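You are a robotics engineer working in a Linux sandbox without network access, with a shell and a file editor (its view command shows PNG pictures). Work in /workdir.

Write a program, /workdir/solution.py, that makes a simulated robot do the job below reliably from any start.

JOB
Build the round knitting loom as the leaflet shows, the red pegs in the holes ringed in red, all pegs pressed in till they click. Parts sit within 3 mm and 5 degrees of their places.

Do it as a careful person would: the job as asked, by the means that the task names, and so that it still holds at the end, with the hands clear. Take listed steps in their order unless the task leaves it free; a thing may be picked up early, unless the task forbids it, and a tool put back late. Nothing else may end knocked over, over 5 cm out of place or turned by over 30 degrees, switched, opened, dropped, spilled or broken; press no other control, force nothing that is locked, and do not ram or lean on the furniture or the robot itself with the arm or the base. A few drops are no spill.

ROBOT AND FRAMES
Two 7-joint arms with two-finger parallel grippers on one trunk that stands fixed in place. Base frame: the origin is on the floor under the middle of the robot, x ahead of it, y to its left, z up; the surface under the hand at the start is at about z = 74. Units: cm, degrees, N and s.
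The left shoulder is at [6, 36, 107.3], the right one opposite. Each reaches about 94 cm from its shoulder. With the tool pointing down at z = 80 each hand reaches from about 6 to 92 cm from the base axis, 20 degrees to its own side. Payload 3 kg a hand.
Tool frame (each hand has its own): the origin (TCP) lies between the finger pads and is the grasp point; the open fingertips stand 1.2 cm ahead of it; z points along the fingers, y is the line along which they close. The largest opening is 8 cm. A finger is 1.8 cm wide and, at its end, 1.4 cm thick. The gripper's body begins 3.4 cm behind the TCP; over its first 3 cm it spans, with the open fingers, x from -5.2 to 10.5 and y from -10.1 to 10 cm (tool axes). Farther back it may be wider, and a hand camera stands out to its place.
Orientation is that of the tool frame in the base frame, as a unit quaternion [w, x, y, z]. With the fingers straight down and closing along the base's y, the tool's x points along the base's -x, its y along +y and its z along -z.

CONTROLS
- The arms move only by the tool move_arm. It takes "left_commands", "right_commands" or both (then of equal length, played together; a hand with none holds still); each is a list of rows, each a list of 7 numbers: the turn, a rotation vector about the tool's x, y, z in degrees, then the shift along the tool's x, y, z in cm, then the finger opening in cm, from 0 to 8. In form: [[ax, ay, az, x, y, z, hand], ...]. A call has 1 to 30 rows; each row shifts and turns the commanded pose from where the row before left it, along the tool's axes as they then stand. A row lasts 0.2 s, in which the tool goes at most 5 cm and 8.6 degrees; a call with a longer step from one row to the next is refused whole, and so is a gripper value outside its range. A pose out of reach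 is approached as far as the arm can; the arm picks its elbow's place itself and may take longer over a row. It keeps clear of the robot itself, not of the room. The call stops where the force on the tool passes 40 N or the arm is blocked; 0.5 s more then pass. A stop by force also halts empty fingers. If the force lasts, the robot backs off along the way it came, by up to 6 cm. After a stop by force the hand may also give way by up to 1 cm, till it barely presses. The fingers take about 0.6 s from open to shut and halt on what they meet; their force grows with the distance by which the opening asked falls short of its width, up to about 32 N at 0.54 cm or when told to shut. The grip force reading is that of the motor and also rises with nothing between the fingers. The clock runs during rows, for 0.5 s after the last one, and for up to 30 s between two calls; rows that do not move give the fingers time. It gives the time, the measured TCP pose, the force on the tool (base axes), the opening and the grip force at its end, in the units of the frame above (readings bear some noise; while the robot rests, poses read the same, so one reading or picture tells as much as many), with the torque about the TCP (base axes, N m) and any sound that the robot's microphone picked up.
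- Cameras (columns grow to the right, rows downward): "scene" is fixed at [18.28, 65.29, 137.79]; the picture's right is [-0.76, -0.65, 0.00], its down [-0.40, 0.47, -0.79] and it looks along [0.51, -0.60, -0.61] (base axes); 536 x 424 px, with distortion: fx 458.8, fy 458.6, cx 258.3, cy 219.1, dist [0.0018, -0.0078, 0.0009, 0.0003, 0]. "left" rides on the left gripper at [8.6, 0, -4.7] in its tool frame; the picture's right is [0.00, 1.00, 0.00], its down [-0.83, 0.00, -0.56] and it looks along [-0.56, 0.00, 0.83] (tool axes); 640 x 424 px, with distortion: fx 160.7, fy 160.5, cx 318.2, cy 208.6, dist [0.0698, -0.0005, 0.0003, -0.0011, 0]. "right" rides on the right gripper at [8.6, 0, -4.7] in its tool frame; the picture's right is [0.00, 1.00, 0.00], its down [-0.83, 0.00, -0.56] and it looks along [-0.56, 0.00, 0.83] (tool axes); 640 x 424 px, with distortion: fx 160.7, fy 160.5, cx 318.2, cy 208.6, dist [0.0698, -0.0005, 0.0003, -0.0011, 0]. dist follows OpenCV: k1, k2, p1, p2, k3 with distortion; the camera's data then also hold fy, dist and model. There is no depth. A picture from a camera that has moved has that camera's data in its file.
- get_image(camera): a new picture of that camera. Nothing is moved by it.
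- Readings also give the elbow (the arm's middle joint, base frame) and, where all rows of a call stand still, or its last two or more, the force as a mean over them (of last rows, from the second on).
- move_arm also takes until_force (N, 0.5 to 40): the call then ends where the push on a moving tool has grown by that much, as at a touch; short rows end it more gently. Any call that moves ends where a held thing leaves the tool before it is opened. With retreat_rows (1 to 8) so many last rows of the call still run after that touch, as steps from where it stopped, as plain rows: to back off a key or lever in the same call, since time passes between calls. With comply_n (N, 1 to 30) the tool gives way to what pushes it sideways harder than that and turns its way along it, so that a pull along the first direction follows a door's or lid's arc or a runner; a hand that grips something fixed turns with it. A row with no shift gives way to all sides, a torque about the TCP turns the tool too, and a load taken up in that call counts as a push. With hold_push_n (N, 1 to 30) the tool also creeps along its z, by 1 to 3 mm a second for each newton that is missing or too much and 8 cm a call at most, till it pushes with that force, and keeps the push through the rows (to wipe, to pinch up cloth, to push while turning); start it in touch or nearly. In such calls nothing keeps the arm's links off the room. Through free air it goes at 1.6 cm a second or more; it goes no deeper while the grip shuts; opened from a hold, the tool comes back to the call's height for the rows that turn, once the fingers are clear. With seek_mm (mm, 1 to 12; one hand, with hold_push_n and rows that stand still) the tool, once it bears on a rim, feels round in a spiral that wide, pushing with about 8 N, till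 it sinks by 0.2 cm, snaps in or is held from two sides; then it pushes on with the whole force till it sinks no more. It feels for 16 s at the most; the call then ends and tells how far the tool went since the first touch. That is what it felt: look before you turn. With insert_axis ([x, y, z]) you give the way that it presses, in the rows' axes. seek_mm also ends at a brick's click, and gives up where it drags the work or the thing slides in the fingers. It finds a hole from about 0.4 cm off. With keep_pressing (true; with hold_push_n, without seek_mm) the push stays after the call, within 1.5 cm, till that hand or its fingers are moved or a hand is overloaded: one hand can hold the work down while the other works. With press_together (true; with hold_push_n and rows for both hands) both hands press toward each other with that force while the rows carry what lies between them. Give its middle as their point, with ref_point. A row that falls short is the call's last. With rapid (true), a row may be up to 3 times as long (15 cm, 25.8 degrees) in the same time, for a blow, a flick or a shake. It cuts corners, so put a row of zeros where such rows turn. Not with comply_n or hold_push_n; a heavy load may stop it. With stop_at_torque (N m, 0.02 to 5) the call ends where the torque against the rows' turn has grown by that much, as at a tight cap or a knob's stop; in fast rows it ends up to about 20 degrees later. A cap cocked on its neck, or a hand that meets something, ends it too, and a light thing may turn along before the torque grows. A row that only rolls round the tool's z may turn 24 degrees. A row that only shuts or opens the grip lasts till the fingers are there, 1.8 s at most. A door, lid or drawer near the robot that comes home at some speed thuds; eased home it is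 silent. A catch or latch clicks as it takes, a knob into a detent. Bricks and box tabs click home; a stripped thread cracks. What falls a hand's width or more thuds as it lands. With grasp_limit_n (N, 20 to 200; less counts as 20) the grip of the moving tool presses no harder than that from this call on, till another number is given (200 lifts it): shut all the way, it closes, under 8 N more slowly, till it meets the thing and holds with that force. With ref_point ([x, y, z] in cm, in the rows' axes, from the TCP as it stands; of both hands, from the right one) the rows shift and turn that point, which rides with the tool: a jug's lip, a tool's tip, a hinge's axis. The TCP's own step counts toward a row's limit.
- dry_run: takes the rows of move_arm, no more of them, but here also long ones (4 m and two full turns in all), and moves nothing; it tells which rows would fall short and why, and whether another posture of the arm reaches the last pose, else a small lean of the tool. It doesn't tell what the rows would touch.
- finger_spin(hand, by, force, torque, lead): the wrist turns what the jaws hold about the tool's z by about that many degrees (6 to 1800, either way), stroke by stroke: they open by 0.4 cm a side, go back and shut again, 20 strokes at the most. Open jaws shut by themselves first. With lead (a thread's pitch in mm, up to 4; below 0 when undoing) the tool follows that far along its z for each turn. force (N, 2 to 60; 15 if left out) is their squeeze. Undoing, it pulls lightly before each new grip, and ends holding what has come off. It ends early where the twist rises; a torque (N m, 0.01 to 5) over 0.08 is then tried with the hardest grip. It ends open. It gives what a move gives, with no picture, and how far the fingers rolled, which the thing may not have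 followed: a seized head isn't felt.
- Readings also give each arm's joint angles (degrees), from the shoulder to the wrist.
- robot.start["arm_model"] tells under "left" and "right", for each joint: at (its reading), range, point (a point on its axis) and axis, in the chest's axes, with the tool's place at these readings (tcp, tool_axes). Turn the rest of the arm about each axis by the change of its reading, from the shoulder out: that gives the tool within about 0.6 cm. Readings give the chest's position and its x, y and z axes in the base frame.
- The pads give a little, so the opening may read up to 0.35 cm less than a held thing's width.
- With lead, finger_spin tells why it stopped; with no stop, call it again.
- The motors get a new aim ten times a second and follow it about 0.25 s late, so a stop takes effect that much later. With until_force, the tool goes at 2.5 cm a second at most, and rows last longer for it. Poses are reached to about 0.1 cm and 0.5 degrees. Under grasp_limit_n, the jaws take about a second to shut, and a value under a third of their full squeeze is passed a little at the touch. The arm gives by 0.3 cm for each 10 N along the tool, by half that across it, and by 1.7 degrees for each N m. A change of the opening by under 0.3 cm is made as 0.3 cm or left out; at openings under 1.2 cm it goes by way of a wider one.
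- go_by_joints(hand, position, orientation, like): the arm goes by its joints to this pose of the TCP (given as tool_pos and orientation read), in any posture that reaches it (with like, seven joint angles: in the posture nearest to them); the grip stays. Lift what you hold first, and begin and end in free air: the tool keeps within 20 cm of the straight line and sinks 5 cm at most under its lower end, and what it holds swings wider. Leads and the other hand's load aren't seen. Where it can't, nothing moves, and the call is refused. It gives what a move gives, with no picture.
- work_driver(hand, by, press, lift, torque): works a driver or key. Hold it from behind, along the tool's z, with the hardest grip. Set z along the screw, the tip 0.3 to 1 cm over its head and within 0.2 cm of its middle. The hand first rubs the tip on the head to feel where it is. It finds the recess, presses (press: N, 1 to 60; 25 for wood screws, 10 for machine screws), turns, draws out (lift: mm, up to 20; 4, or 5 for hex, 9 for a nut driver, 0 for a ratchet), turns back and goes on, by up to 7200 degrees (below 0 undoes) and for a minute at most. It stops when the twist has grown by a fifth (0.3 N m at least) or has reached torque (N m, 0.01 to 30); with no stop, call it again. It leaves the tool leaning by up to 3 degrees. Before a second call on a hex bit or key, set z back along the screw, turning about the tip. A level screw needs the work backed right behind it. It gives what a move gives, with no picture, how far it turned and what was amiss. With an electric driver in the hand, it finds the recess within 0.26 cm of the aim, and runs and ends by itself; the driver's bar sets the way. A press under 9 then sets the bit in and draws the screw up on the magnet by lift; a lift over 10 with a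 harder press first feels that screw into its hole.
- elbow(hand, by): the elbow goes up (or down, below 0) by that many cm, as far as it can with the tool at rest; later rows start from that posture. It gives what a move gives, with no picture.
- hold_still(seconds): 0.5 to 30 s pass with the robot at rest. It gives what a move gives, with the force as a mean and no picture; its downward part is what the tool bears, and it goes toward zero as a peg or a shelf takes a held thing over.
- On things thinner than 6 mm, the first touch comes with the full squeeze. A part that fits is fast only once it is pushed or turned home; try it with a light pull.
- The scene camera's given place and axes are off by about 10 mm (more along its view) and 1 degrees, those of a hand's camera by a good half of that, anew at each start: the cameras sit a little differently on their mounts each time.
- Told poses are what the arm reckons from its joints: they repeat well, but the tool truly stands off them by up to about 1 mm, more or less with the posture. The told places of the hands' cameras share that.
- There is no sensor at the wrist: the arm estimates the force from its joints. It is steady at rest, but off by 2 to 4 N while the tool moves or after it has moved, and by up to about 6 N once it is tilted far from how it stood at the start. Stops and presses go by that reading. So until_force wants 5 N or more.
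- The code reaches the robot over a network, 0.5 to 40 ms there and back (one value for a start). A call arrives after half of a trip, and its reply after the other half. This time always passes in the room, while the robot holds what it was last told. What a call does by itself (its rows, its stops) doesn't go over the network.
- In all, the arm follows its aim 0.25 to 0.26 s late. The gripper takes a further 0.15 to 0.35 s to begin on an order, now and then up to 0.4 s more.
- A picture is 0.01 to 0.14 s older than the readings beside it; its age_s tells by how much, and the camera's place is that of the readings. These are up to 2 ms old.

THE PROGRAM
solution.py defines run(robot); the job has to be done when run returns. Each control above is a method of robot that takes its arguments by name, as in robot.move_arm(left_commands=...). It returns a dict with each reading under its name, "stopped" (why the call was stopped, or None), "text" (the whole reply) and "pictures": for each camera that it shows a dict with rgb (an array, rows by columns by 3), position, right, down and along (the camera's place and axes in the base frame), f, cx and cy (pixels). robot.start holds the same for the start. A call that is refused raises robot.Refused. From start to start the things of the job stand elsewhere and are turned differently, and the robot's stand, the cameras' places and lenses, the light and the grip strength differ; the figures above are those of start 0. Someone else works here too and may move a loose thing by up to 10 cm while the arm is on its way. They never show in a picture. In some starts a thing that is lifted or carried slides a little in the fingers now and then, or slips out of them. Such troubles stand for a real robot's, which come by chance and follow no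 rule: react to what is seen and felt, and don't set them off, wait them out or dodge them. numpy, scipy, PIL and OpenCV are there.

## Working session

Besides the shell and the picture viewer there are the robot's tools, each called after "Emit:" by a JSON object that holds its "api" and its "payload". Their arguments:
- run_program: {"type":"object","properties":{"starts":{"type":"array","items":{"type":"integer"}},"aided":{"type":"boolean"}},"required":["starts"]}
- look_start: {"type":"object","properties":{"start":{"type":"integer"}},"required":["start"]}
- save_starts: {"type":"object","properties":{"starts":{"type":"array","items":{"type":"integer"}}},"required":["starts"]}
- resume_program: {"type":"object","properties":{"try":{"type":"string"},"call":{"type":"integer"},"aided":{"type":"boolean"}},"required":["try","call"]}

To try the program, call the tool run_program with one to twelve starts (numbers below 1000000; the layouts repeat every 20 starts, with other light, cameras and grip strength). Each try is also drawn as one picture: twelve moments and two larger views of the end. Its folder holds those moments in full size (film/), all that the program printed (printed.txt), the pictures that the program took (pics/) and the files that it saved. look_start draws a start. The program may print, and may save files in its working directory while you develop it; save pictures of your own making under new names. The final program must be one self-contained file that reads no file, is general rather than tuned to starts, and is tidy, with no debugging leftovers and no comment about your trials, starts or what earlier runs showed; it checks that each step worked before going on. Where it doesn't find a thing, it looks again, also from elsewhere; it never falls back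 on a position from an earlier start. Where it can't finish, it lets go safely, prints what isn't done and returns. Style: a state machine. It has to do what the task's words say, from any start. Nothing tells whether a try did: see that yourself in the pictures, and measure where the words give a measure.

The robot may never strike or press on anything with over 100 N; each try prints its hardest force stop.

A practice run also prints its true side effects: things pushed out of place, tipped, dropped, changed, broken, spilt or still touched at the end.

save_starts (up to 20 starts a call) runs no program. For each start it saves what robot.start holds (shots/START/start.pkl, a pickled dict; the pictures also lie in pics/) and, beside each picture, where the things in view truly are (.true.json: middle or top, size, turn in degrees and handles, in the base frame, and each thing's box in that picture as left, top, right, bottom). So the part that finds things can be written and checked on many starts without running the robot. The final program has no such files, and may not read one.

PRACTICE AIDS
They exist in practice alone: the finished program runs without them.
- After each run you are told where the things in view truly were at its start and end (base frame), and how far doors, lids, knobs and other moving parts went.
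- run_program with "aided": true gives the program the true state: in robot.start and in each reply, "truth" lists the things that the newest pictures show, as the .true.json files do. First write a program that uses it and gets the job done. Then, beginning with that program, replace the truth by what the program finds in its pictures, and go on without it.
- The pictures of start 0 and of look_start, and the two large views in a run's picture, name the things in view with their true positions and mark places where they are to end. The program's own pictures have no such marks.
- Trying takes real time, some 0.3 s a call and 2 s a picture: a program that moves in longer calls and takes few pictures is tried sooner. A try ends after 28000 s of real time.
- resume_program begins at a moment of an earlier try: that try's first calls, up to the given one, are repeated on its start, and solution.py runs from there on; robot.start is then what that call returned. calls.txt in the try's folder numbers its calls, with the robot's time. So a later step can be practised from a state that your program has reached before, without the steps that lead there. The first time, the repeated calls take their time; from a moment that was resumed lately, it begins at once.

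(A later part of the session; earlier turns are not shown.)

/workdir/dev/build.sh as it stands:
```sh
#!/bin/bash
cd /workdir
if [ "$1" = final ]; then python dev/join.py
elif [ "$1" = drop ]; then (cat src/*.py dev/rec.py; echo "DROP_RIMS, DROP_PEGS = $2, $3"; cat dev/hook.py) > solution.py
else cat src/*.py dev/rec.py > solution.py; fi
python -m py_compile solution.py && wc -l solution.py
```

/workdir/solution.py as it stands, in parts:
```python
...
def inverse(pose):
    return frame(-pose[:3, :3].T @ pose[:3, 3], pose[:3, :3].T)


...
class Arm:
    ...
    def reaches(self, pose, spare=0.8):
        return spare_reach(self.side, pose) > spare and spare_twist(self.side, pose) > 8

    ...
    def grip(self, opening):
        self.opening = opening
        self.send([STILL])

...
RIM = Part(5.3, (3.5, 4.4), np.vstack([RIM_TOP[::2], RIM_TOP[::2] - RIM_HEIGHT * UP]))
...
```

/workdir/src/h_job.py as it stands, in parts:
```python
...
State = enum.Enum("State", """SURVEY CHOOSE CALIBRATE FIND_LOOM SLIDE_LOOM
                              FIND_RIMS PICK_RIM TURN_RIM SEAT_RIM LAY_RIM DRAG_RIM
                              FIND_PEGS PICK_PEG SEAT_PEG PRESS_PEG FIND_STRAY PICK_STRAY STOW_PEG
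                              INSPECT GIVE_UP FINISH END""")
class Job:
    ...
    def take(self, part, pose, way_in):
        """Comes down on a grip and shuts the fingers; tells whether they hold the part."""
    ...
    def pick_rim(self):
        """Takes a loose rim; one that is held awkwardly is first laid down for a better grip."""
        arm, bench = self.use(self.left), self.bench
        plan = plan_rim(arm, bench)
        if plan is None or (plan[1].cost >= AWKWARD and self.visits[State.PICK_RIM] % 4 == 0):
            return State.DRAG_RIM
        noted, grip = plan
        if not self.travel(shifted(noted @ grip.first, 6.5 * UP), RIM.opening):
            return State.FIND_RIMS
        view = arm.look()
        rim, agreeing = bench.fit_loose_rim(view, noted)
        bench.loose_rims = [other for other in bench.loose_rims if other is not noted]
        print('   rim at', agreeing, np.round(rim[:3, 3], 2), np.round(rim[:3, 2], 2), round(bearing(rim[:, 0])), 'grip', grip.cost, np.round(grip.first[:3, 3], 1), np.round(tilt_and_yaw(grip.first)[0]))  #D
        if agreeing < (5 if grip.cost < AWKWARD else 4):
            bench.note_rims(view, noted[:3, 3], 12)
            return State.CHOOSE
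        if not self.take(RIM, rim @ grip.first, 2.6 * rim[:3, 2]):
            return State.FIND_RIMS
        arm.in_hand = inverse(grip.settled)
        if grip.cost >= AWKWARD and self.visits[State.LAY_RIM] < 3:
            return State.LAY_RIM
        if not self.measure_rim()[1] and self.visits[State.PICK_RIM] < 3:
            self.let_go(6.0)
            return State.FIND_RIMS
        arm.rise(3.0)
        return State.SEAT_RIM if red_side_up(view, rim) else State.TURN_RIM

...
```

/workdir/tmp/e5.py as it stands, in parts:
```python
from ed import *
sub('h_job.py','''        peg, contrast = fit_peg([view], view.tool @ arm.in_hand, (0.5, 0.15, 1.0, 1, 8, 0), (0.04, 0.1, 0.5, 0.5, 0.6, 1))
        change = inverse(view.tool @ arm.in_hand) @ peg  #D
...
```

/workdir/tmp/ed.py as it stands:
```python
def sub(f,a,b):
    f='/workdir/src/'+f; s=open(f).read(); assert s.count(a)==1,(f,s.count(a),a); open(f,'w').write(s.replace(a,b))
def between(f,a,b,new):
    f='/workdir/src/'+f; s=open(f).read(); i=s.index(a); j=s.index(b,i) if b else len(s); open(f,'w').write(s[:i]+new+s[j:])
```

```bash
cd /workdir/tmp && cat > e6.py <<'E'
from ed import *
sub('h_job.py','''        if not self.take(RIM, rim @ grip.first, 2.6 * rim[:3, 2]):
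            return State.FIND_RIMS
        arm.in_hand = inverse(grip.settled)''','''        if not arm.reaches(rim @ grip.first, 0.2):
            bench.loose_rims.append(rim)
            return State.PICK_RIM
        if not self.take(RIM, rim @ grip.first, 2.6 * rim[:3, 2]):
            return State.FIND_RIMS
        arm.in_hand = inverse(grip.settled)''')
E
python e6.py; cd ..; dev/build.sh final; sed -n '/^class Job/,/def find_pegs/p' solution.py
```

```text
1836 solution.py
class Job:
    """Each state is a method that does one step, checks it and names the next state."""

    def __init__(self, robot):
        self.robot = robot
        self.left, self.right = Arm(robot, "left"), Arm(robot, "right")
        self.bench = Bench()
        self.arm = None  # the working arm
        self.overview = None  # a picture of the whole table
        self.loom_lost = False  # whether the loom has to be looked for
        self.sited = set()  # the phases for which the loom's place is settled
        self.colour = None  # of the peg that is being worked on
        self.spill = None  # where a part last left the fingers
        self.searched = False  # whether fallen pegs have been looked for since then
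        self.presses = collections.Counter()  # extra presses for each hole
        self.visits = collections.Counter()  # of each state since the loom last grew

    def run(self):
        """Steps through the states; gives up when one comes round too often without the loom growing."""
        state, best = State.SURVEY, 0
        while state is not State.END:
            built = len(self.bench.rims) + len(self.bench.pegs)
            if built > best:
                best = built
                self.visits.clear()
            self.visits[state] += 1
            if self.visits[state] > PATIENCE and state is not State.CHOOSE:
                state = State.GIVE_UP
            try:
                state = getattr(self, state.name.lower())()
            except self.robot.Refused:
                state = {State.GIVE_UP: State.FINISH, State.FINISH: State.END}.get(state, State.GIVE_UP)
        self.report()

    def report(self):
        """Prints what isn't done."""
        bench = self.bench
        undone = {"rims are not seated": 4 - len(bench.rims), "pegs are not in the loom": 16 - len(bench.pegs),
                  "pegs have not clicked": len(bench.pegs - bench.clicked)}
        lines = [f"{count} {what}" for what, count in undone.items() if count]
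        print("Not done: " + "; ".join(lines) + "." if lines else "Done: the loom is built.")

    # ------------------------------------------------------------ helpers shared by the states

    def use(self, arm):
        """Makes an arm the working one, with the other out of its way."""
        if arm is not self.arm:
            self.arm = self.left if arm is self.right else self.right
            self.travel(self.arm.rest)
            self.arm = arm
        return arm

    def swerve(self, state):
        """A direction to look from, another one each time that a state comes round."""
        return (0, 40, -40)[(self.visits[state] - 1) % 3]

    def places_around(self, *centres):
        """Places of the table at which to search, beginning where a part was last lost."""
        offsets = np.vstack([np.zeros(3), circle(16, 6)])
        places = [np.array([*centre[:2], MAT_Z]) + offset
                  for centre in (self.spill, *centres) if centre is not None for offset in offsets]
        return [place for place in places if 0 < place[0] - self.bench.edge < 44]

    def travel(self, goal, opening=None):
        """Takes the working hand and its part to a pose in free air; tells whether both got there."""
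        arm = self.arm
        points = hand_points(max(arm.gap, opening or 0))
        if arm.part:
            points = np.vstack([points, carry(arm.in_hand, arm.part.body)])
        for _ in range(3):
            if arm.part and not arm.holds(arm.part):
                break
            if arm.move(*route(arm, self.bench.relief(), goal, points), opening=opening):
                return not arm.part or arm.holds(arm.part)
            if arm.stopped:
                arm.rise(2.0)
        return False

    def look_at(self, target, height, back=4.0, turned=0.0):
        """A picture of a place from above, or None if the arm cannot get there."""
        arm = self.arm
        pose = viewpoint(arm, self.bench.relief(), np.asarray(target, float), height, back, turned)
        if pose is None or not self.travel(pose):
            return None
        view = arm.look()
        if arm.part:
            view.hide(carry(view.tool @ arm.in_hand, arm.part.body))
        return view

    def take(self, part, pose, way_in):
        """Comes down on a grip and shuts the fingers; tells whether they hold the part."""
        arm = self.arm
        arm.move(shifted(pose, way_in), pace=2.0, opening=part.opening, until_force=10)
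        if not arm.stopped:
            arm.move(pose, pace=0.5, until_force=9)
        if norm((arm.pose - pose)[:3, 3]) < 0.3:
            arm.grip(0)
            if arm.holds(part):
                arm.part = part
                return True
            arm.release(part.opening)
        arm.move(shifted(arm.pose, 2 * way_in), pace=2.0)
        return False

    def let_go(self, rise):
        self.arm.release(self.arm.part.opening)
        self.arm.rise(rise, pace=2.5)

    def lost_part(self):
        """Tells whether the part has slipped out of the fingers, and if so opens them."""
        if self.arm.holds(self.arm.part):
            return False
        self.spill, self.searched = self.arm.pose[:3, 3], False
        self.let_go(3.0)
        return True

    def stray_plan(self):
        """A fallen peg that can be taken, with the arm and the grip for it, or None."""
        plans = ((stray, arm, plan_stray(arm, self.bench, stray))
                 for stray in self.bench.strays for arm in (self.right, self.left))
        return next((plan for plan in plans if plan[2] is not None), None)

    def read_overview(self):
        """Finds the furniture and the bare ring in the picture of the whole table."""
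        bench, view = self.bench, self.overview
        mat = find_slab(view, MAT_HALF, MAT_Z, *MAT_AREA)
        holder = find_holder(view, *HOLDER_AREA)
        centre = find_ring(view, *RING_AREA)
        if centre is None or mat is None or holder is None:
            return False
        bench.mat, bench.holder, bench.leaflet = mat, holder, find_leaflet(view)
        if not self.left.calibrated:
            bench.loom = frame(centre)
        kit = [carry(mat, rectangle(*MAT_HALF)), carry(holder, rectangle(*HOLDER_HALF)), centre + circle(9, 16)]
        bench.edge = find_table_edge(view, np.vstack(kit)[:, 0].min())
        return True

    def measure_rim(self):
        """Sees how the rim sits in the fingers, where it may have slid; gives the picture and whether it showed."""
        arm = self.arm
        view = arm.look()
        guesses = [view.tool @ arm.in_hand @ frame(-slid * UP) for slid in (0.0, 0.35, 0.7)]
        rim, agreeing = max((fit(view, guess, RIM_MARKS, (0.3, 0.4, 0.25, 2, 2, 3), (0.8, 0.4, 0.3))
                             for guess in guesses), key=lambda entry: entry[1])
        if agreeing >= 4 and norm((rim - guesses[0])[:3, 3]) < 1.3:
            arm.in_hand = inverse(view.tool) @ rim
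        view.hide(carry(view.tool @ arm.in_hand, RIM.body))
        return view, agreeing >= 3

    def measure_peg(self):
        """Sees how the peg sits in the fingers, where it mostly slides lengthwise; gives the picture."""
        arm = self.arm
        view = arm.look()
        peg, _ = fit_peg([view], view.tool @ arm.in_hand, (0.5, 0.15, 1.0, 1, 8, 0), (0.04, 0.1, 0.5, 0.5, 0.6, 1))
        arm.in_hand = inverse(view.tool) @ peg
        view.hide(carry(peg, PEG.body))
        return view

    def enter(self, home):
        """Lowers the peg's tip into the hole under a pose; tells whether it is in, else it is lifted again."""
        arm = self.arm
        arm.move(arm.carrying(shifted(home, 3.1 * UP)), pace=2.0)
        arm.aim = arm.pose
        arm.move(*(arm.carrying(shifted(home, up * UP)) for up in (2.9, 1.0)), pace=0.3, until_force=10)
        if arm.height_over(home) > PEG_STEM - 0.7:
            arm.seek()
        if arm.height_over(home) < PEG_STEM - 0.6 and arm.holds(PEG):
            return True
        arm.rise(3.0)
        return False

    # ------------------------------------------------------------ states: the table and the ring

    def survey(self):
        """Looks over the whole table."""
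        arm = self.use(self.left)
        axes = tool_axes(0, -8)
        eye = np.array([40.0, 8.0 + 0.3 * self.swerve(State.SURVEY), 112.0])
        self.travel(frame(eye - axes @ CAMERA_PLACE, axes))
        self.overview = arm.look()
        return State.CHOOSE if self.read_overview() else State.SURVEY

    def choose(self):
        """Takes the steps in the leaflet's order."""
        bench = self.bench
        if not self.left.calibrated:
            return State.CALIBRATE
        if self.loom_lost:
            return State.FIND_LOOM
        if self.arm.part:
            return State.SEAT_PEG
        if bench.phase() not in self.sited:
            return State.SLIDE_LOOM
        if not self.right.calibrated:
            return State.CALIBRATE
        if bench.phase() == "rims":
            counted = len(bench.rims) + len(bench.loose_rims) >= 4 or self.visits[State.FIND_RIMS] > 1
            return State.PICK_RIM if bench.loose_rims and counted else State.FIND_RIMS
        if any(self.presses[hole] < 2 for hole in bench.pegs - bench.clicked):
            return State.PRESS_PEG
        if not bench.wanted():
            return State.INSPECT
        if None in bench.stock.values():
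            return State.FIND_PEGS
        at_hand = set(bench.wanted()) & set(bench.stock.values())
        if self.stray_plan():
            return State.PICK_STRAY
        if bench.missing() and not (self.searched and at_hand):
            return State.FIND_STRAY
        self.colour = min(at_hand)
        return State.PICK_PEG

    def calibrate(self):
        """Learns from the bare ring how a hand's camera sits, and where the ring is."""
        arm = self.use(self.right if self.left.calibrated else self.left)
        bench, views, poses = self.bench, [], []
        for turned, height, back in ((0, 20, 3), (65, 15, 8), (-65, 15, 8)):
            view = self.look_at(bench.loom[:3, 3], height, back, turned + self.swerve(State.CALIBRATE) / 4)
            pose = view and sight_ring(view, bench.loom[:3, 3], bearing((poses or [bench.loom])[0][:, 0]))
            if pose is None:
                return State.SURVEY if arm is self.left else State.FIND_LOOM
            views.append(view)
            poses.append(pose)
        result = calibrate(views, poses)
        if result is None:
            return State.CALIBRATE
        arm.mount, ring = result
        arm.calibrated = True
        self.place_loom(along_grain(views, ring))
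        if arm is self.left:
            self.overview.remount(arm.mount)
            self.read_overview()
        return State.CHOOSE

    def place_loom(self, pose):
        """Notes where the loom is; if it has been moved, its site has to be judged anew."""
        if norm((pose - self.bench.loom)[:3, 3]) > 1.0:
            self.sited.clear()
        self.bench.loom, self.loom_lost = pose, False

    def find_loom(self):
        """Looks for a loom that is no longer where it was."""
        arm, bench = self.use(self.arm if self.arm.calibrated else self.left), self.bench
        before = bench.loom
        for turned, offset in ((0, (0, 0, 0)), (40, (0, 9, 0)), (-40, (0, -9, 0)), (0, (-9, 0, 0))):
            near = before[:3, 3] + offset
            view = self.look_at(near, 24, turned=turned + self.swerve(State.FIND_LOOM))
            if arm.part and self.lost_part():
                bench.forget_stock()
            if view and bench.find_loom(view, near, 14):
                found, bench.loom = bench.loom, before
                self.place_loom(found)
                return State.CHOOSE
        return State.FIND_LOOM

    def slide_loom(self):
        """Draws the loom to where the arms have reach and room for the next step, if it is not there."""
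        bench = self.bench
        site = loom_site(bench) if bench.wanted() and self.visits[State.SLIDE_LOOM] < 6 else None
        pose = None if site is None else plan_slide(self.left, bench, site)
        if pose is None:
            self.sited.add(bench.phase())
            return State.CHOOSE
        arm, grip = self.use(self.left), inverse(bench.loom) @ pose
        if not self.travel(shifted(pose, 9 * UP), RING.opening):
            return State.SLIDE_LOOM
        if not bench.follow_loom(arm.look()) or not self.take(RING, bench.loom @ grip, 3.5 * UP):
            return State.FIND_LOOM
        start = arm.pose
        arm.move(shifted(bench.loom @ grip, site - bench.loom[:3, 3]), pace=1.0, until_force=20)
        bench.loom = shifted(bench.loom, (arm.pose - start)[:3, 3] * (1, 1, 0))
        self.let_go(9.0)
        return State.SLIDE_LOOM if bench.follow_loom(arm.look()) else State.FIND_LOOM

    # ------------------------------------------------------------ states: the rims

    def find_rims(self):
        """Looks for the loose rims: on the mat first, then all round."""
        self.use(self.left)
        bench = self.bench
        bench.loose_rims = []
        places = [*carry(bench.mat, [(-5, 0, 0), (13, 0, 0)]), *self.places_around(bench.mat[:3, 3], bench.loom[:3, 3])]
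        for count, place in enumerate(places):
            view = self.look_at(place, 19, turned=self.swerve(State.FIND_RIMS))
            if view:
                bench.note_rims(view, place, 16)
            if count and len(bench.loose_rims) + len(bench.rims) >= 4:
                break
        return State.CHOOSE

    def pick_rim(self):
        """Takes a loose rim; one that is held awkwardly is first laid down for a better grip."""
        arm, bench = self.use(self.left), self.bench
        plan = plan_rim(arm, bench)
        if plan is None or (plan[1].cost >= AWKWARD and self.visits[State.PICK_RIM] % 4 == 0):
            return State.DRAG_RIM
        noted, grip = plan
        if not self.travel(shifted(noted @ grip.first, 6.5 * UP), RIM.opening):
            return State.FIND_RIMS
        view = arm.look()
        rim, agreeing = bench.fit_loose_rim(view, noted)
        bench.loose_rims = [other for other in bench.loose_rims if other is not noted]
        if agreeing < (5 if grip.cost < AWKWARD else 4):
            bench.note_rims(view, noted[:3, 3], 12)
            return State.CHOOSE
        if not arm.reaches(rim @ grip.first, 0.2):
            bench.loose_rims.append(rim)
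            return State.PICK_RIM
        if not self.take(RIM, rim @ grip.first, 2.6 * rim[:3, 2]):
            return State.FIND_RIMS
        arm.in_hand = inverse(grip.settled)
        if grip.cost >= AWKWARD and self.visits[State.LAY_RIM] < 3:
            return State.LAY_RIM
        if not self.measure_rim()[1] and self.visits[State.PICK_RIM] < 3:
            self.let_go(6.0)
            return State.FIND_RIMS
        arm.rise(3.0)
        return State.SEAT_RIM if red_side_up(view, rim) else State.TURN_RIM

    def turn_rim(self):
        """Passes a rim that lay upside down to the right hand, which takes it by its red side."""
        giver, taker = self.left, self.right
        plan = plan_handover(giver, taker, self.bench)
        if plan is None or not self.travel(giver.carrying(plan[0] @ OTHER_FACE)):
            return State.FIND_RIMS if self.lost_part() else State.LAY_RIM
        self.measure_rim()
        rim, grip = giver.pose @ giver.in_hand @ OTHER_FACE, plan[1]
        self.arm = taker
        if self.travel(shifted(rim @ grip, 6.5 * rim[:3, 2]), RIM.opening):
            view = taker.look()
            rim, agreeing = fit(view, rim, RIM_MARKS, (0.3, 0.3, 0.3, 2, 2, 2), (0.6, 0.3))
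            if agreeing >= 4 and red_side_up(view, rim) and self.take(RIM, rim @ grip, 2.6 * rim[:3, 2]):
                taker.in_hand = inverse(grip)
                giver.release(RIM.opening)
                giver.move(shifted(giver.pose, -8 * rim[:3, 2]), pace=2.0)
                self.arm = giver
                self.use(taker)
                return State.SEAT_RIM
        self.use(giver)
        return State.LAY_RIM

    def seat_rim(self):
        """Carries the rim in the hand low to its quarter, lifts it for a look and lowers it onto its two dowels."""
        arm, bench = self.arm, self.bench
        quarter = plan_quarter(arm, bench, bench.relief(), inverse(arm.in_hand))
        if quarter is None:
            return State.LAY_RIM

        def over(out, up):
            return arm.carrying(bench.seat(quarter) @ frame((out, 0, up)))

        self.travel(over(0.5, 3.2))
        for up, in_place in ((9.0, bench.follow_loom), (3.2, lambda view: not bench.loom_is_gone(view))):
            if not self.travel(over(0.5, up)):
                return State.FIND_RIMS if self.lost_part() else State.SEAT_RIM
            if not in_place(self.measure_rim()[0]):
                self.loom_lost = True
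                return State.LAY_RIM
        out = 0.3 if bench.rims & {(quarter - 1) % 4, (quarter + 1) % 4} else 0.0
        arm.move(over(out, 2.2), over(out, 1.4), over(0, 1.4), over(0, -0.3), pace=0.3, until_force=18)
        if arm.height_over(bench.seat(quarter)) > 0.5:
            arm.seek()
        if arm.height_over(bench.seat(quarter)) > 0.6:
            arm.rise(3.0)
            return State.SEAT_RIM
        self.let_go(9.0)
        view = arm.look()
        bench.rims.add(quarter)
        self.loom_lost = not bench.follow_loom(view)
        rim, agreeing = fit(view, bench.seat(quarter), RIM_MARKS, (0.3, 0.3, 0.3, 1, 1, 2), (0.6, 0.3))
        if self.loom_lost or agreeing < 4 or bench.off_seat(rim, quarter) > 0.35 or not red_side_up(view, rim):
            bench.rims.remove(quarter)
        return State.CHOOSE

    def lay_rim(self):
        """Lays the rim in the hand down, and keeps it low on the way."""
        arm, bench = self.arm, self.bench
        rest = plan_rim_rest(arm, bench)
        if rest is None:
            return State.GIVE_UP
        if not self.travel(arm.carrying(shifted(rest, 1.6 * UP))):
            return State.FIND_RIMS if self.lost_part() else State.LAY_RIM
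        self.measure_rim()
        arm.move(arm.carrying(shifted(rest, -0.5 * UP)), pace=0.5, until_force=7)
        bench.loose_rims.append(rest)
        self.let_go(6.0)
        return State.CHOOSE

    def drag_rim(self):
        """Draws a rim that offers no good grip toward the mat, with the shut fingertips on its top."""
        arm, bench = self.use(self.left), self.bench
        noted = bench.loose_rims[self.visits[State.DRAG_RIM] % len(bench.loose_rims)]
        pose = plan_drag(arm, bench, noted)
        if pose is None or not self.travel(shifted(pose, 4 * UP), 0.0):
            return State.FIND_RIMS
        rim, agreeing = bench.fit_loose_rim(arm.look(), noted)
        if agreeing >= 3:
            arm.move(shifted(pose, (rim - noted)[:3, 3] - UP), pace=0.4, until_force=7)
            way = (bench.mat - rim)[:3, 3] * (1, 1, 0)
            if arm.stopped:
                pressing = shifted(arm.pose, -0.2 * UP)
                arm.move(pressing, shifted(pressing, way * min(1.0, 5.0 / norm(way))), pace=0.7)
            arm.rise(4.0)
        return State.FIND_RIMS

    # ------------------------------------------------------------ states: the pegs

    def find_pegs(self):
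```

Emit:
{"api": "run_program", "payload": {"starts": [1015,2316,3417,4518,5619,6720,7821,8922,9023,10124,11225,12326], "aided": false}}

```text
start 1015: the program ran to its end; ended at 538 s after 332 calls; force stops 0; side effects: none; picture: runs/025_start1015/film.png
truly, at the start (base frame, cm): loom base ring middle [67.5, 4.0, 75.4], turned -87.0 degrees; quarter rim middle [57.7, 34.2, 76.0], turned 85.0 degrees; quarter rim middle [66.9, 36.0, 76.0], turned -86.0 degrees; quarter rim middle [73.9, 36.5, 76.0], turned -86.0 degrees; quarter rim middle [80.8, 37.1, 76.0], turned -86.0 degrees; loom peg middle [65.4, -16.7, 77.9], turned -90.0 degrees; loom peg middle [70.2, -16.6, 77.9], turned -90.0 degrees; loom peg middle [75.0, -16.6, 77.9], turned -90.0 degrees; loom peg middle [79.8, -16.6, 77.9], turned -90.0 degrees; loom peg middle [79.9, -21.4, 77.9], turned -90.0 degrees; loom peg middle [65.5, -21.5, 77.9], turned -90.0 degrees; loom peg middle [70.3, -21.4, 77.9], turned -90.0 degrees; loom peg middle [75.1, -21.4, 77.9], turned -90.0 degrees; loom peg middle [75.1, -26.2, 77.9], turned -90.0 degrees; loom peg middle [79.9, -26.2, 77.9], turned -90.0 degrees; loom peg middle [65.5, -26.3, 77.9], turned -90.0 degrees
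truly, at the end (base frame, cm): loom base ring middle [64.4, 2.4, 75.4], turned -86.0 degrees; quarter rim middle [64.9, -5.2, 76.5], turned -176.0 degrees; quarter rim middle [72.0, 2.9, 76.5], turned -86.0 degrees; quarter rim middle [63.9, 9.9, 76.5], turned 4.0 degrees; quarter rim middle [56.9, 1.9, 76.5], turned 94.0 degrees; loom peg middle [68.7, 9.7, 78.2], turned -69.0 degrees; loom peg middle [57.7, -2.8, 78.2], turned -59.0 degrees; loom peg middle [69.6, -4.4, 78.1], turned -90.0 degrees; loom peg middle [71.2, 7.6, 78.1], turned -30.0 degrees; loom peg middle [71.8, -1.9, 78.2], turned -70.0 degrees; loom peg middle [59.3, 9.1, 78.2], turned 71.0 degrees; loom peg middle [56.2, 0.2, 78.2], turned -109.0 degrees; loom peg middle [66.7, -5.8, 78.1], turned -170.0 degrees; loom peg middle [60.2, -5.0, 78.2], turned -69.0 degrees; loom peg middle [72.7, 4.6, 78.1], turned -40.0 degrees; loom peg middle [62.2, 10.6, 78.1], turned -96.0 degrees
Done: the loom is built.

start 2316: the program ran to its end; ended at 551 s after 336 calls; force stops 0; side effects: none; picture: runs/025_start2316/film.png
truly, at the start (base frame, cm): loom base ring middle [65.6, 18.0, 75.4], turned -64.0 degrees; quarter rim middle [52.8, 46.4, 76.0], turned -77.0 degrees; quarter rim middle [59.7, 48.0, 76.0], turned -77.0 degrees; quarter rim middle [66.5, 49.7, 76.0], turned -77.0 degrees; quarter rim middle [73.3, 51.3, 76.0], turned -77.0 degrees; loom peg middle [60.6, -3.6, 77.9], turned -89.0 degrees; loom peg middle [65.4, -3.5, 77.9], turned -89.0 degrees; loom peg middle [70.2, -3.5, 77.9], turned -89.0 degrees; loom peg middle [75.0, -3.4, 77.9], turned -89.0 degrees; loom peg middle [75.0, -8.2, 77.9], turned -89.0 degrees; loom peg middle [60.6, -8.4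, 77.9], turned -89.0 degrees; loom peg middle [65.4, -8.3, 77.9], turned -89.0 degrees; loom peg middle [70.2, -8.3, 77.9], turned -89.0 degrees; loom peg middle [70.3, -13.1, 77.9], turned -89.0 degrees; loom peg middle [75.1, -13.0, 77.9], turned -89.0 degrees; loom peg middle [60.7, -13.2, 77.9], turned -89.0 degrees
truly, at the end (base frame, cm): loom base ring middle [57.4, 13.4, 75.4], turned -65.0 degrees; quarter rim middle [64.2, 16.6, 76.5], turned -65.0 degrees; quarter rim middle [60.6, 6.6, 76.5], turned -155.0 degrees; quarter rim middle [54.1, 20.2, 76.5], turned 25.0 degrees; quarter rim middle [50.5, 10.2, 76.5], turned 115.0 degrees; loom peg middle [49.0, 14.6, 78.1], turned -68.0 degrees; loom peg middle [59.4, 5.1, 78.1], turned -129.0 degrees; loom peg middle [65.6, 15.4, 78.2], turned -50.0 degrees; loom peg middle [61.7, 20.7, 78.7], turned -42.0 degrees; loom peg middle [65.8, 12.1, 78.2], turned -69.0 degrees; loom peg middle [50.1, 17.8, 78.1], turned -39.0 degrees; loom peg middle [50.5, 8.3, 78.1], turned -140.0 degrees; loom peg middle [62.4, 6.5, 78.2], turned -58.0 degrees; loom peg middle [56.1, 5.0, 78.1], turned -69.0 degrees; loom peg middle [64.2, 18.4, 78.1], turned -49.0 degrees; loom peg middle [52.3, 20.2, 78.2], turned -49.0 degrees
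Done: the loom is built.

start 3417: the program ran to its end; ended at 545 s after 341 calls; force stops 0; side effects: none; picture: runs/025_start3417/film.png
truly, at the start (base frame, cm): loom base ring middle [67.7, 4.4, 75.4], turned 90.0 degrees; quarter rim middle [58.3, 41.3, 76.0], turned -97.0 degrees; quarter rim middle [67.0, 31.5, 76.0], turned -90.0 degrees; quarter rim middle [76.5, 34.3, 76.0], turned -99.0 degrees; quarter rim middle [85.5, 36.0, 75.8], turned -90.0 degrees; loom peg middle [64.3, -15.4, 77.9], turned -87.0 degrees; loom peg middle [69.1, -15.1, 77.9], turned -87.0 degrees; loom peg middle [73.9, -14.8, 77.9], turned -87.0 degrees; loom peg middle [78.7, -14.5, 77.9], turned -87.0 degrees; loom peg middle [79.0, -19.3, 77.9], turned -87.0 degrees; loom peg middle [64.6, -20.2, 77.9], turned -87.0 degrees; loom peg middle [69.4, -19.9, 77.9], turned -87.0 degrees; loom peg middle [74.2, -19.6, 77.9], turned -87.0 degrees; loom peg middle [74.5, -24.4, 77.9], turned -87.0 degrees; loom peg middle [79.2, -24.1, 77.9], turned -87.0 degrees; loom peg middle [64.9, -25.0, 77.9], turned -87.0 degrees
truly, at the end (base frame, cm): loom base ring middle [62.0, 5.9, 75.4], turned 90.0 degrees; quarter rim middle [62.0, -1.6, 76.5], turned 180.0 degrees; quarter rim middle [69.6, 5.9, 76.5], turned -90.0 degrees; quarter rim middle [62.1, 13.5, 76.5], turned 0.0 degrees; quarter rim middle [54.5, 6.0, 76.5], turned 90.0 degrees; loom peg middle [66.8, 13.0, 78.1], turned -67.0 degrees; loom peg middle [54.9, 1.3, 78.2], turned -126.0 degrees; loom peg middle [66.7, -1.1, 78.1], turned 153.0 degrees; loom peg middle [69.1, 10.6, 78.2], turned -16.0 degrees; loom peg middle [69.0, 1.2, 78.2], turned -66.0 degrees; loom peg middle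 [57.3, 13.1, 78.2], turned -27.0 degrees; loom peg middle [53.7, 4.4, 78.2], turned -26.0 degrees; loom peg middle [63.6, -2.4, 78.1], turned -46.0 degrees; loom peg middle [57.2, -1.1, 78.1], turned -67.0 degrees; loom peg middle [70.4, 7.6, 78.2], turned -46.0 degrees; loom peg middle [60.4, 14.3, 78.2], turned -26.0 degrees
Done: the loom is built.

start 4518: the program ran to its end; ended at 537 s after 340 calls; force stops 0; side effects: none; picture: runs/025_start4518/film.png
truly, at the start (base frame, cm): loom base ring middle [64.8, 11.5, 75.4], turned -142.0 degrees; quarter rim middle [58.6, 41.2, 76.0], turned -97.0 degrees; quarter rim middle [65.6, 40.4, 76.0], turned -97.0 degrees; quarter rim middle [72.5, 39.6, 76.0], turned -97.0 degrees; quarter rim middle [87.7, 43.3, 75.3], turned -82.0 degrees; loom peg middle [64.0, -10.6, 77.9], turned -86.0 degrees; loom peg middle [68.8, -10.3, 77.9], turned -86.0 degrees; loom peg middle [73.6, -10.0, 77.9], turned -86.0 degrees; loom peg middle [78.3, -9.7, 77.9], turned -86.0 degrees; loom peg middle [78.6, -14.5, 77.9], turned -86.0 degrees; loom peg middle [64.3, -15.4, 77.9], turned -86.0 degrees; loom peg middle [69.1, -15.1, 77.9], turned -86.0 degrees; loom peg middle [73.9, -14.8, 77.9], turned -86.0 degrees; loom peg middle [74.2, -19.6, 77.9], turned -86.0 degrees; loom peg middle [78.9, -19.3, 77.9], turned -86.0 degrees; loom peg middle [64.6, -20.2, 77.9], turned -86.0 degrees
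truly, at the end (base frame, cm): loom base ring middle [60.8, 7.4, 75.4], turned -142.0 degrees; quarter rim middle [65.4, 1.4, 76.5], turned -142.0 degrees; quarter rim middle [66.8, 12.0, 76.5], turned -53.0 degrees; quarter rim middle [56.2, 13.4, 76.5], turned 38.0 degrees; quarter rim middle [54.8, 2.8, 76.5], turned 128.0 degrees; loom peg middle [69.3, 8.0, 78.2], turned -77.0 degrees; loom peg middle [52.7, 10.1, 78.2], turned -26.0 degrees; loom peg middle [58.1, -0.6, 78.2], turned -46.0 degrees; loom peg middle [68.8, 4.7, 78.2], turned 144.0 degrees; loom peg middle [61.3, -1.1, 78.2], turned -67.0 degrees; loom peg middle [63.5, 15.5, 78.2], turned -26.0 degrees; loom peg middle [54.4, 13.0, 78.1], turned -37.0 degrees; loom peg middle [55.2, 1.0, 78.2], turned -36.0 degrees; loom peg middle [52.3, 6.8, 78.2], turned -57.0 degrees; loom peg middle [67.2, 1.8, 78.2], turned -46.0 degrees; loom peg middle [66.4, 13.8, 78.2], turned -46.0 degrees
Done: the loom is built.

start 5619: the program ran to its end; ended at 548 s after 347 calls; force stops 0; side effects: none; picture: runs/025_start5619/film.png
truly, at the start (base frame, cm): loom base ring middle [66.5, 2.0, 75.4], turned -175.0 degrees; quarter rim middle [56.8, 28.4, 76.0], turned -90.0 degrees; quarter rim middle [63.8, 28.5, 76.0], turned -90.0 degrees; quarter rim middle [70.8, 28.5, 76.0], turned -90.0 degrees; quarter rim middle [83.7, 29.4, 75.7], turned -25.0 degrees; loom peg middle [60.3, -20.3, 77.9], turned -90.0 degrees; loom peg middle [65.1, -20.3, 77.9], turned -90.0 degrees; loom peg middle [69.9, -20.3, 77.9], turned -90.0 degrees; loom peg middle [74.7, -20.3, 77.9], turned -90.0 degrees; loom peg middle [74.7, -25.1, 77.9], turned -90.0 degrees; loom peg middle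 [60.3, -25.1, 77.9], turned -90.0 degrees; loom peg middle [65.1, -25.1, 77.9], turned -90.0 degrees; loom peg middle [69.9, -25.1, 77.9], turned -90.0 degrees; loom peg middle [69.9, -29.9, 77.9], turned -90.0 degrees; loom peg middle [74.7, -29.9, 77.9], turned -90.0 degrees; loom peg middle [60.3, -29.9, 77.9], turned -90.0 degrees
truly, at the end (base frame, cm): loom base ring middle [62.3, 5.1, 75.4], turned -176.0 degrees; quarter rim middle [69.8, 5.6, 76.5], turned -86.0 degrees; quarter rim middle [62.8, -2.4, 76.5], turned -176.0 degrees; quarter rim middle [61.8, 12.6, 76.5], turned 4.0 degrees; quarter rim middle [54.7, 4.6, 76.5], turned 94.0 degrees; loom peg middle [69.6, 0.8, 78.2], turned -81.0 degrees; loom peg middle [57.1, 11.9, 78.2], turned -20.0 degrees; loom peg middle [55.5, -0.1, 78.1], turned -50.0 degrees; loom peg middle [67.5, -1.7, 78.1], turned -80.0 degrees; loom peg middle [58.0, -2.3, 78.2], turned -70.0 degrees; loom peg middle [69.0, 10.3, 78.2], turned -59.0 degrees; loom peg middle [60.1, 13.3, 78.2], turned -20.0 degrees; loom peg middle [54.1, 2.9, 78.2], turned -119.0 degrees; loom peg middle [54.9, 9.4, 78.1], turned -50.0 degrees; loom peg middle [64.5, -3.1, 78.2], turned -160.0 degrees; loom peg middle [70.5, 7.3, 78.2], turned -61.0 degrees
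Done: the loom is built.

start 6720: the program ran to its end; ended at 526 s after 330 calls; force stops 0; side effects: none; picture: runs/025_start6720/film.png
truly, at the start (base frame, cm): loom base ring middle [66.0, 5.8, 75.4], turned -121.0 degrees; quarter rim middle [54.2, 36.6, 76.0], turned -95.0 degrees; quarter rim middle [61.2, 36.0, 76.0], turned -95.0 degrees; quarter rim middle [68.2, 35.5, 76.0], turned -95.0 degrees; quarter rim middle [82.0, 41.1, 75.7], turned 153.0 degrees; loom peg middle [60.9, -16.8, 77.9], turned -93.0 degrees; loom peg middle [65.7, -17.1, 77.9], turned -93.0 degrees; loom peg middle [70.5, -17.4, 77.9], turned -93.0 degrees; loom peg middle [75.3, -17.7, 77.9], turned -93.0 degrees; loom peg middle [75.0, -22.5, 77.9], turned -93.0 degrees; loom peg middle [60.6, -21.6, 77.9], turned -93.0 degrees; loom peg middle [65.4, -21.9, 77.9], turned -93.0 degrees; loom peg middle [70.2, -22.2, 77.9], turned -93.0 degrees; loom peg middle [69.9, -27.0, 77.9], turned -93.0 degrees; loom peg middle [74.7, -27.3, 77.9], turned -93.0 degrees; loom peg middle [60.3, -26.4, 77.9], turned -93.0 degrees
truly, at the end (base frame, cm): loom base ring middle [62.8, 4.8, 75.4], turned -120.0 degrees; quarter rim middle [69.3, 1.0, 76.5], turned -120.0 degrees; quarter rim middle [66.6, 11.3, 76.5], turned -30.0 degrees; quarter rim middle [59.0, -1.7, 76.5], turned 150.0 degrees; quarter rim middle [56.3, 8.6, 76.5], turned 60.0 degrees; loom peg middle [70.4, 8.6, 78.2], turned -74.0 degrees; loom peg middle [54.3, 4.2, 78.2], turned -144.0 degrees; loom peg middle [63.4, -3.7, 78.2], turned 56.0 degrees; loom peg middle [71.3, 5.4, 78.2], turned -34.0 degrees; loom peg middle [66.6, -2.8, 78.1], turned -74.0 degrees; loom peg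 middle [62.3, 13.3, 78.2], turned -34.0 degrees; loom peg middle [54.8, 7.5, 78.1], turned -34.0 degrees; loom peg middle [60.1, -3.3, 78.2], turned -43.0 degrees; loom peg middle [55.2, 1.0, 78.1], turned -64.0 degrees; loom peg middle [70.9, 2.1, 78.2], turned -43.0 degrees; loom peg middle [65.5, 12.9, 78.2], turned -45.0 degrees
Done: the loom is built.

start 7821: the program ran to its end; ended at 543 s after 333 calls; force stops 0; side effects: none; picture: runs/025_start7821/film.png
truly, at the start (base frame, cm): loom base ring middle [70.8, -6.3, 75.4], turned 178.0 degrees; quarter rim middle [55.5, 29.3, 76.0], turned -84.0 degrees; quarter rim middle [62.5, 30.0, 76.0], turned -84.0 degrees; quarter rim middle [69.4, 30.7, 76.0], turned -84.0 degrees; quarter rim middle [84.9, 34.6, 75.5], turned -18.0 degrees; loom peg middle [59.0, -24.0, 77.9], turned -86.0 degrees; loom peg middle [63.8, -23.7, 77.9], turned -86.0 degrees; loom peg middle [68.6, -23.4, 77.9], turned -86.0 degrees; loom peg middle [73.3, -23.1, 77.9], turned -86.0 degrees; loom peg middle [73.7, -27.9, 77.9], turned -86.0 degrees; loom peg middle [59.3, -28.8, 77.9], turned -86.0 degrees; loom peg middle [64.1, -28.5, 77.9], turned -86.0 degrees; loom peg middle [68.9, -28.2, 77.9], turned -86.0 degrees; loom peg middle [69.2, -33.0, 77.9], turned -86.0 degrees; loom peg middle [74.0, -32.7, 77.9], turned -86.0 degrees; loom peg middle [59.6, -33.6, 77.9], turned -86.0 degrees
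truly, at the end (base frame, cm): loom base ring middle [65.2, -1.5, 75.4], turned 177.0 degrees; quarter rim middle [72.8, -1.9, 76.5], turned -93.0 degrees; quarter rim middle [65.6, 6.0, 76.5], turned -3.0 degrees; quarter rim middle [64.8, -9.0, 76.5], turned 177.0 degrees; quarter rim middle [57.7, -1.1, 76.5], turned 87.0 degrees; loom peg middle [72.0, -6.6, 78.2], turned -77.0 degrees; loom peg middle [60.9, 5.8, 78.2], turned -27.0 degrees; loom peg middle [57.9, -5.8, 78.2], turned -48.0 degrees; loom peg middle [69.6, -8.8, 78.1], turned -36.0 degrees; loom peg middle [60.1, -8.3, 78.2], turned -67.0 degrees; loom peg middle [73.6, -0.3, 78.2], turned -67.0 degrees; loom peg middle [64.0, 6.9, 78.2], turned -25.0 degrees; loom peg middle [57.0, 0.6, 78.2], turned -37.0 degrees; loom peg middle [58.4, 3.6, 78.2], turned -57.0 degrees; loom peg middle [63.1, -9.7, 78.2], turned -106.0 degrees; loom peg middle [73.5, -3.6, 78.2], turned -68.0 degrees
Done: the loom is built.

start 8922: the program ran to its end; ended at 558 s after 347 calls; force stops 0; side effects: none; picture: runs/025_start8922/film.png
truly, at the start (base frame, cm): loom base ring middle [61.5, -2.0, 75.4], turned -5.0 degrees; quarter rim middle [55.0, 26.5, 76.0], turned -90.0 degrees; quarter rim middle [62.0, 26.5, 76.0], turned -90.0 degrees; quarter rim middle [69.0, 26.5, 76.0], turned -90.0 degrees; quarter rim middle [81.0, 32.9, 75.9], turned -10.0 degrees; loom peg middle [58.8, -21.9, 77.9], turned -89.0 degrees; loom peg middle [63.6, -21.7, 77.9], turned -89.0 degrees; loom peg middle [68.4, -21.6, 77.9], turned -89.0 degrees; loom peg middle [73.2, -21.5, 77.9], turned -89.0 degrees; loom peg middle [73.3, -26.3, 77.9], turned -89.0 degrees; loom peg middle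 [58.9, -26.7, 77.9], turned -89.0 degrees; loom peg middle [63.7, -26.5, 77.9], turned -89.0 degrees; loom peg middle [68.5, -26.4, 77.9], turned -89.0 degrees; loom peg middle [68.6, -31.2, 77.9], turned -89.0 degrees; loom peg middle [73.4, -31.1, 77.9], turned -89.0 degrees; loom peg middle [59.0, -31.5, 77.9], turned -89.0 degrees
truly, at the end (base frame, cm): loom base ring middle [59.5, 4.0, 75.4], turned -4.0 degrees; quarter rim middle [67.1, 3.4, 76.5], turned -94.0 degrees; quarter rim middle [60.0, 11.5, 76.5], turned -4.0 degrees; quarter rim middle [59.0, -3.6, 76.5], turned 176.0 degrees; quarter rim middle [52.0, 4.5, 76.5], turned 86.0 degrees; loom peg middle [66.2, -1.2, 78.2], turned -78.0 degrees; loom peg middle [55.3, 11.3, 78.2], turned -30.0 degrees; loom peg middle [52.1, -0.3, 78.2], turned -119.0 degrees; loom peg middle [63.7, -3.4, 78.1], turned 152.0 degrees; loom peg middle [54.3, -2.8, 78.2], turned -58.0 degrees; loom peg middle [66.9, 8.2, 78.1], turned -28.0 degrees; loom peg middle [58.4, 12.4, 78.2], turned -18.0 degrees; loom peg middle [51.1, 2.9, 78.2], turned -18.0 degrees; loom peg middle [52.8, 9.2, 78.2], turned -48.0 degrees; loom peg middle [60.6, -4.5, 78.2], turned -129.0 degrees; loom peg middle [68.0, 5.0, 78.2], turned -18.0 degrees
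Done: the loom is built.

start 9023: the program ran to its end; ended at 562 s after 348 calls; force stops 0; side effects: none; picture: runs/025_start9023/film.png
truly, at the start (base frame, cm): loom base ring middle [77.9, 2.4, 75.4], turned -12.0 degrees; quarter rim middle [65.7, 33.4, 76.0], turned -96.0 degrees; quarter rim middle [72.7, 32.6, 76.0], turned -96.0 degrees; quarter rim middle [79.7, 31.9, 76.0], turned -96.0 degrees; quarter rim middle [87.8, 33.7, 76.0], turned -90.0 degrees; loom peg middle [70.3, -15.8, 77.9], turned -89.0 degrees; loom peg middle [75.1, -15.7, 77.9], turned -89.0 degrees; loom peg middle [79.9, -15.6, 77.9], turned -89.0 degrees; loom peg middle [84.7, -15.5, 77.9], turned -89.0 degrees; loom peg middle [84.8, -20.3, 77.9], turned -89.0 degrees; loom peg middle [70.4, -20.6, 77.9], turned -89.0 degrees; loom peg middle [75.2, -20.5, 77.9], turned -89.0 degrees; loom peg middle [80.0, -20.4, 77.9], turned -89.0 degrees; loom peg middle [80.1, -25.2, 77.9], turned -89.0 degrees; loom peg middle [84.9, -25.1, 77.9], turned -89.0 degrees; loom peg middle [70.5, -25.4, 77.9], turned -89.0 degrees
truly, at the end (base frame, cm): loom base ring middle [63.8, 3.4, 75.4], turned -10.0 degrees; quarter rim middle [71.2, 2.1, 76.5], turned -100.0 degrees; quarter rim middle [65.1, 10.8, 76.5], turned -10.0 degrees; quarter rim middle [62.5, -4.0, 76.5], turned 170.0 degrees; quarter rim middle [56.3, 4.7, 76.5], turned 80.0 degrees; loom peg middle [69.9, -2.5, 78.2], turned -79.0 degrees; loom peg middle [60.3, 11.2, 78.2], turned -40.0 degrees; loom peg middle [56.0, 0.0, 78.1], turned -130.0 degrees; loom peg middle [67.2, -4.4, 78.2], turned 112.0 degrees; loom peg middle [57.9, -2.7, 78.2], turned -68.0 degrees; loom peg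 middle [71.5, 6.8, 78.2], turned -68.0 degrees; loom peg middle [63.6, 11.9, 78.1], turned -28.0 degrees; loom peg middle [55.3, 3.2, 78.2], turned -39.0 degrees; loom peg middle [57.6, 9.3, 78.2], turned -59.0 degrees; loom peg middle [64.0, -5.1, 78.2], turned 100.0 degrees; loom peg middle [72.3, 3.6, 78.2], turned -78.0 degrees
Done: the loom is built.

start 10124: the program ran to its end; ended at 527 s after 328 calls; force stops 0; side effects: none; picture: runs/025_start10124/film.png
truly, at the start (base frame, cm): loom base ring middle [54.6, 13.0, 75.4], turned -9.0 degrees; quarter rim middle [52.8, 43.9, 76.0], turned 89.0 degrees; quarter rim middle [62.0, 41.5, 76.0], turned -90.0 degrees; quarter rim middle [69.0, 41.5, 76.0], turned -90.0 degrees; quarter rim middle [81.4, 49.5, 75.8], turned 35.0 degrees; loom peg middle [59.4, -9.2, 77.9], turned -82.0 degrees; loom peg middle [64.2, -8.6, 77.9], turned -82.0 degrees; loom peg middle [68.9, -7.9, 77.9], turned -82.0 degrees; loom peg middle [73.7, -7.3, 77.9], turned -82.0 degrees; loom peg middle [74.3, -12.0, 77.9], turned -82.0 degrees; loom peg middle [60.1, -14.0, 77.9], turned -82.0 degrees; loom peg middle [64.8, -13.3, 77.9], turned -82.0 degrees; loom peg middle [69.6, -12.7, 77.9], turned -82.0 degrees; loom peg middle [70.2, -17.4, 77.9], turned -82.0 degrees; loom peg middle [75.0, -16.8, 77.9], turned -82.0 degrees; loom peg middle [60.7, -18.7, 77.9], turned -82.0 degrees
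truly, at the end (base frame, cm): loom base ring middle [54.7, 13.1, 75.4], turned -9.0 degrees; quarter rim middle [62.1, 12.0, 76.5], turned -99.0 degrees; quarter rim middle [55.8, 20.6, 76.5], turned -9.0 degrees; quarter rim middle [53.5, 5.6, 76.5], turned 171.0 degrees; quarter rim middle [47.2, 14.3, 76.5], turned 81.0 degrees; loom peg middle [60.9, 7.4, 78.1], turned -74.0 degrees; loom peg middle [51.1, 20.8, 78.1], turned -90.0 degrees; loom peg middle [47.0, 9.5, 78.1], turned 68.0 degrees; loom peg middle [58.3, 5.4, 78.2], turned 168.0 degrees; loom peg middle [48.9, 6.8, 78.2], turned -52.0 degrees; loom peg middle [62.4, 16.7, 78.2], turned -52.0 degrees; loom peg middle [54.3, 21.6, 78.2], turned -32.0 degrees; loom peg middle [46.2, 12.7, 78.2], turned -32.0 degrees; loom peg middle [48.4, 18.9, 78.2], turned -42.0 degrees; loom peg middle [55.1, 4.6, 78.2], turned -32.0 degrees; loom peg middle [63.2, 13.5, 78.1], turned -62.0 degrees
Done: the loom is built.

start 11225: the program ran to its end; ended at 545 s after 344 calls; force stops 0; side effects: none; picture: runs/025_start11225/film.png
truly, at the start (base frame, cm): loom base ring middle [61.0, 10.6, 75.4], turned -49.0 degrees; quarter rim middle [52.5, 47.2, 76.0], turned -114.0 degrees; quarter rim middle [62.0, 38.9, 76.0], turned -91.0 degrees; quarter rim middle [69.0, 38.8, 76.0], turned -91.0 degrees; quarter rim middle [82.1, 42.4, 75.7], turned -13.0 degrees; loom peg middle [59.1, -10.6, 77.9], turned -92.0 degrees; loom peg middle [63.9, -10.8, 77.9], turned -92.0 degrees; loom peg middle [68.7, -11.0, 77.9], turned -92.0 degrees; loom peg middle [73.5, -11.2, 77.9], turned -92.0 degrees; loom peg middle [73.3, -16.0, 77.9], turned -92.0 degrees; loom peg middle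 [58.9, -15.4, 77.9], turned -92.0 degrees; loom peg middle [63.7, -15.6, 77.9], turned -92.0 degrees; loom peg middle [68.5, -15.8, 77.9], turned -92.0 degrees; loom peg middle [68.3, -20.6, 77.9], turned -92.0 degrees; loom peg middle [73.1, -20.8, 77.9], turned -92.0 degrees; loom peg middle [58.7, -20.2, 77.9], turned -92.0 degrees
truly, at the end (base frame, cm): loom base ring middle [59.6, 9.1, 75.4], turned -50.0 degrees; quarter rim middle [64.5, 3.4, 76.5], turned -140.0 degrees; quarter rim middle [65.4, 14.1, 76.5], turned -50.0 degrees; quarter rim middle [54.7, 14.9, 76.5], turned 40.0 degrees; quarter rim middle [53.9, 4.2, 76.5], turned 130.0 degrees; loom peg middle [51.2, 8.2, 78.1], turned -72.0 degrees; loom peg middle [63.8, 1.7, 78.2], turned -132.0 degrees; loom peg middle [67.8, 6.8, 78.1], turned 147.0 degrees; loom peg middle [61.9, 17.3, 78.1], turned -103.0 degrees; loom peg middle [68.1, 10.1, 78.1], turned -73.0 degrees; loom peg middle [51.4, 11.5, 78.1], turned -40.0 degrees; loom peg middle [54.4, 2.5, 78.2], turned -52.0 degrees; loom peg middle [66.3, 3.9, 78.2], turned -52.0 degrees; loom peg middle [60.6, 0.7, 78.2], turned -73.0 degrees; loom peg middle [64.9, 15.8, 78.2], turned -43.0 degrees; loom peg middle [53.0, 14.4, 78.2], turned -42.0 degrees
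Done: the loom is built.

start 12326: the program ran to its end; ended at 515 s after 327 calls; force stops 0; side effects: none; picture: runs/025_start12326/film.png
truly, at the start (base frame, cm): loom base ring middle [62.2, -6.0, 75.4], turned -117.0 degrees; quarter rim middle [59.4, 22.8, 76.0], turned -80.0 degrees; quarter rim middle [66.3, 24.0, 76.0], turned -80.0 degrees; quarter rim middle [73.2, 25.3, 76.0], turned -80.0 degrees; quarter rim middle [80.1, 26.5, 76.0], turned -80.0 degrees; loom peg middle [65.5, -26.8, 77.9], turned -88.0 degrees; loom peg middle [70.3, -26.7, 77.9], turned -88.0 degrees; loom peg middle [75.1, -26.5, 77.9], turned -88.0 degrees; loom peg middle [79.9, -26.4, 77.9], turned -88.0 degrees; loom peg middle [80.0, -31.2, 77.9], turned -88.0 degrees; loom peg middle [65.7, -31.6, 77.9], turned -88.0 degrees; loom peg middle [70.5, -31.5, 77.9], turned -88.0 degrees; loom peg middle [75.2, -31.3, 77.9], turned -88.0 degrees; loom peg middle [75.4, -36.1, 77.9], turned -88.0 degrees; loom peg middle [80.2, -36.0, 77.9], turned -88.0 degrees; loom peg middle [65.8, -36.4, 77.9], turned -88.0 degrees
truly, at the end (base frame, cm): loom base ring middle [62.3, -5.0, 75.4], turned -117.0 degrees; quarter rim middle [69.1, -8.4, 76.5], turned -117.0 degrees; quarter rim middle [65.7, 1.7, 76.5], turned -27.0 degrees; quarter rim middle [59.0, -11.8, 76.5], turned 153.0 degrees; quarter rim middle [55.6, -1.6, 76.5], turned 63.0 degrees; loom peg middle [69.7, -0.8, 78.2], turned -69.0 degrees; loom peg middle [53.9, -6.1, 78.1], turned -129.0 degrees; loom peg middle [60.1, -13.2, 78.1], turned -38.0 degrees; loom peg middle [70.5, -7.3, 78.2], turned -58.0 degrees; loom peg middle [66.5, -12.4, 78.2], turned -69.0 degrees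; loom peg middle [67.6, 1.7, 78.1], turned -39.0 degrees; loom peg middle [55.6, 0.2, 78.2], turned -41.0 degrees; loom peg middle [57.1, -11.7, 78.2], turned -109.0 degrees; loom peg middle [54.9, -9.2, 78.2], turned -59.0 degrees; loom peg middle [69.0, -10.3, 78.1], turned -58.0 degrees; loom peg middle [64.6, 3.2, 78.1], turned -27.0 degrees
Done: the loom is built.
```

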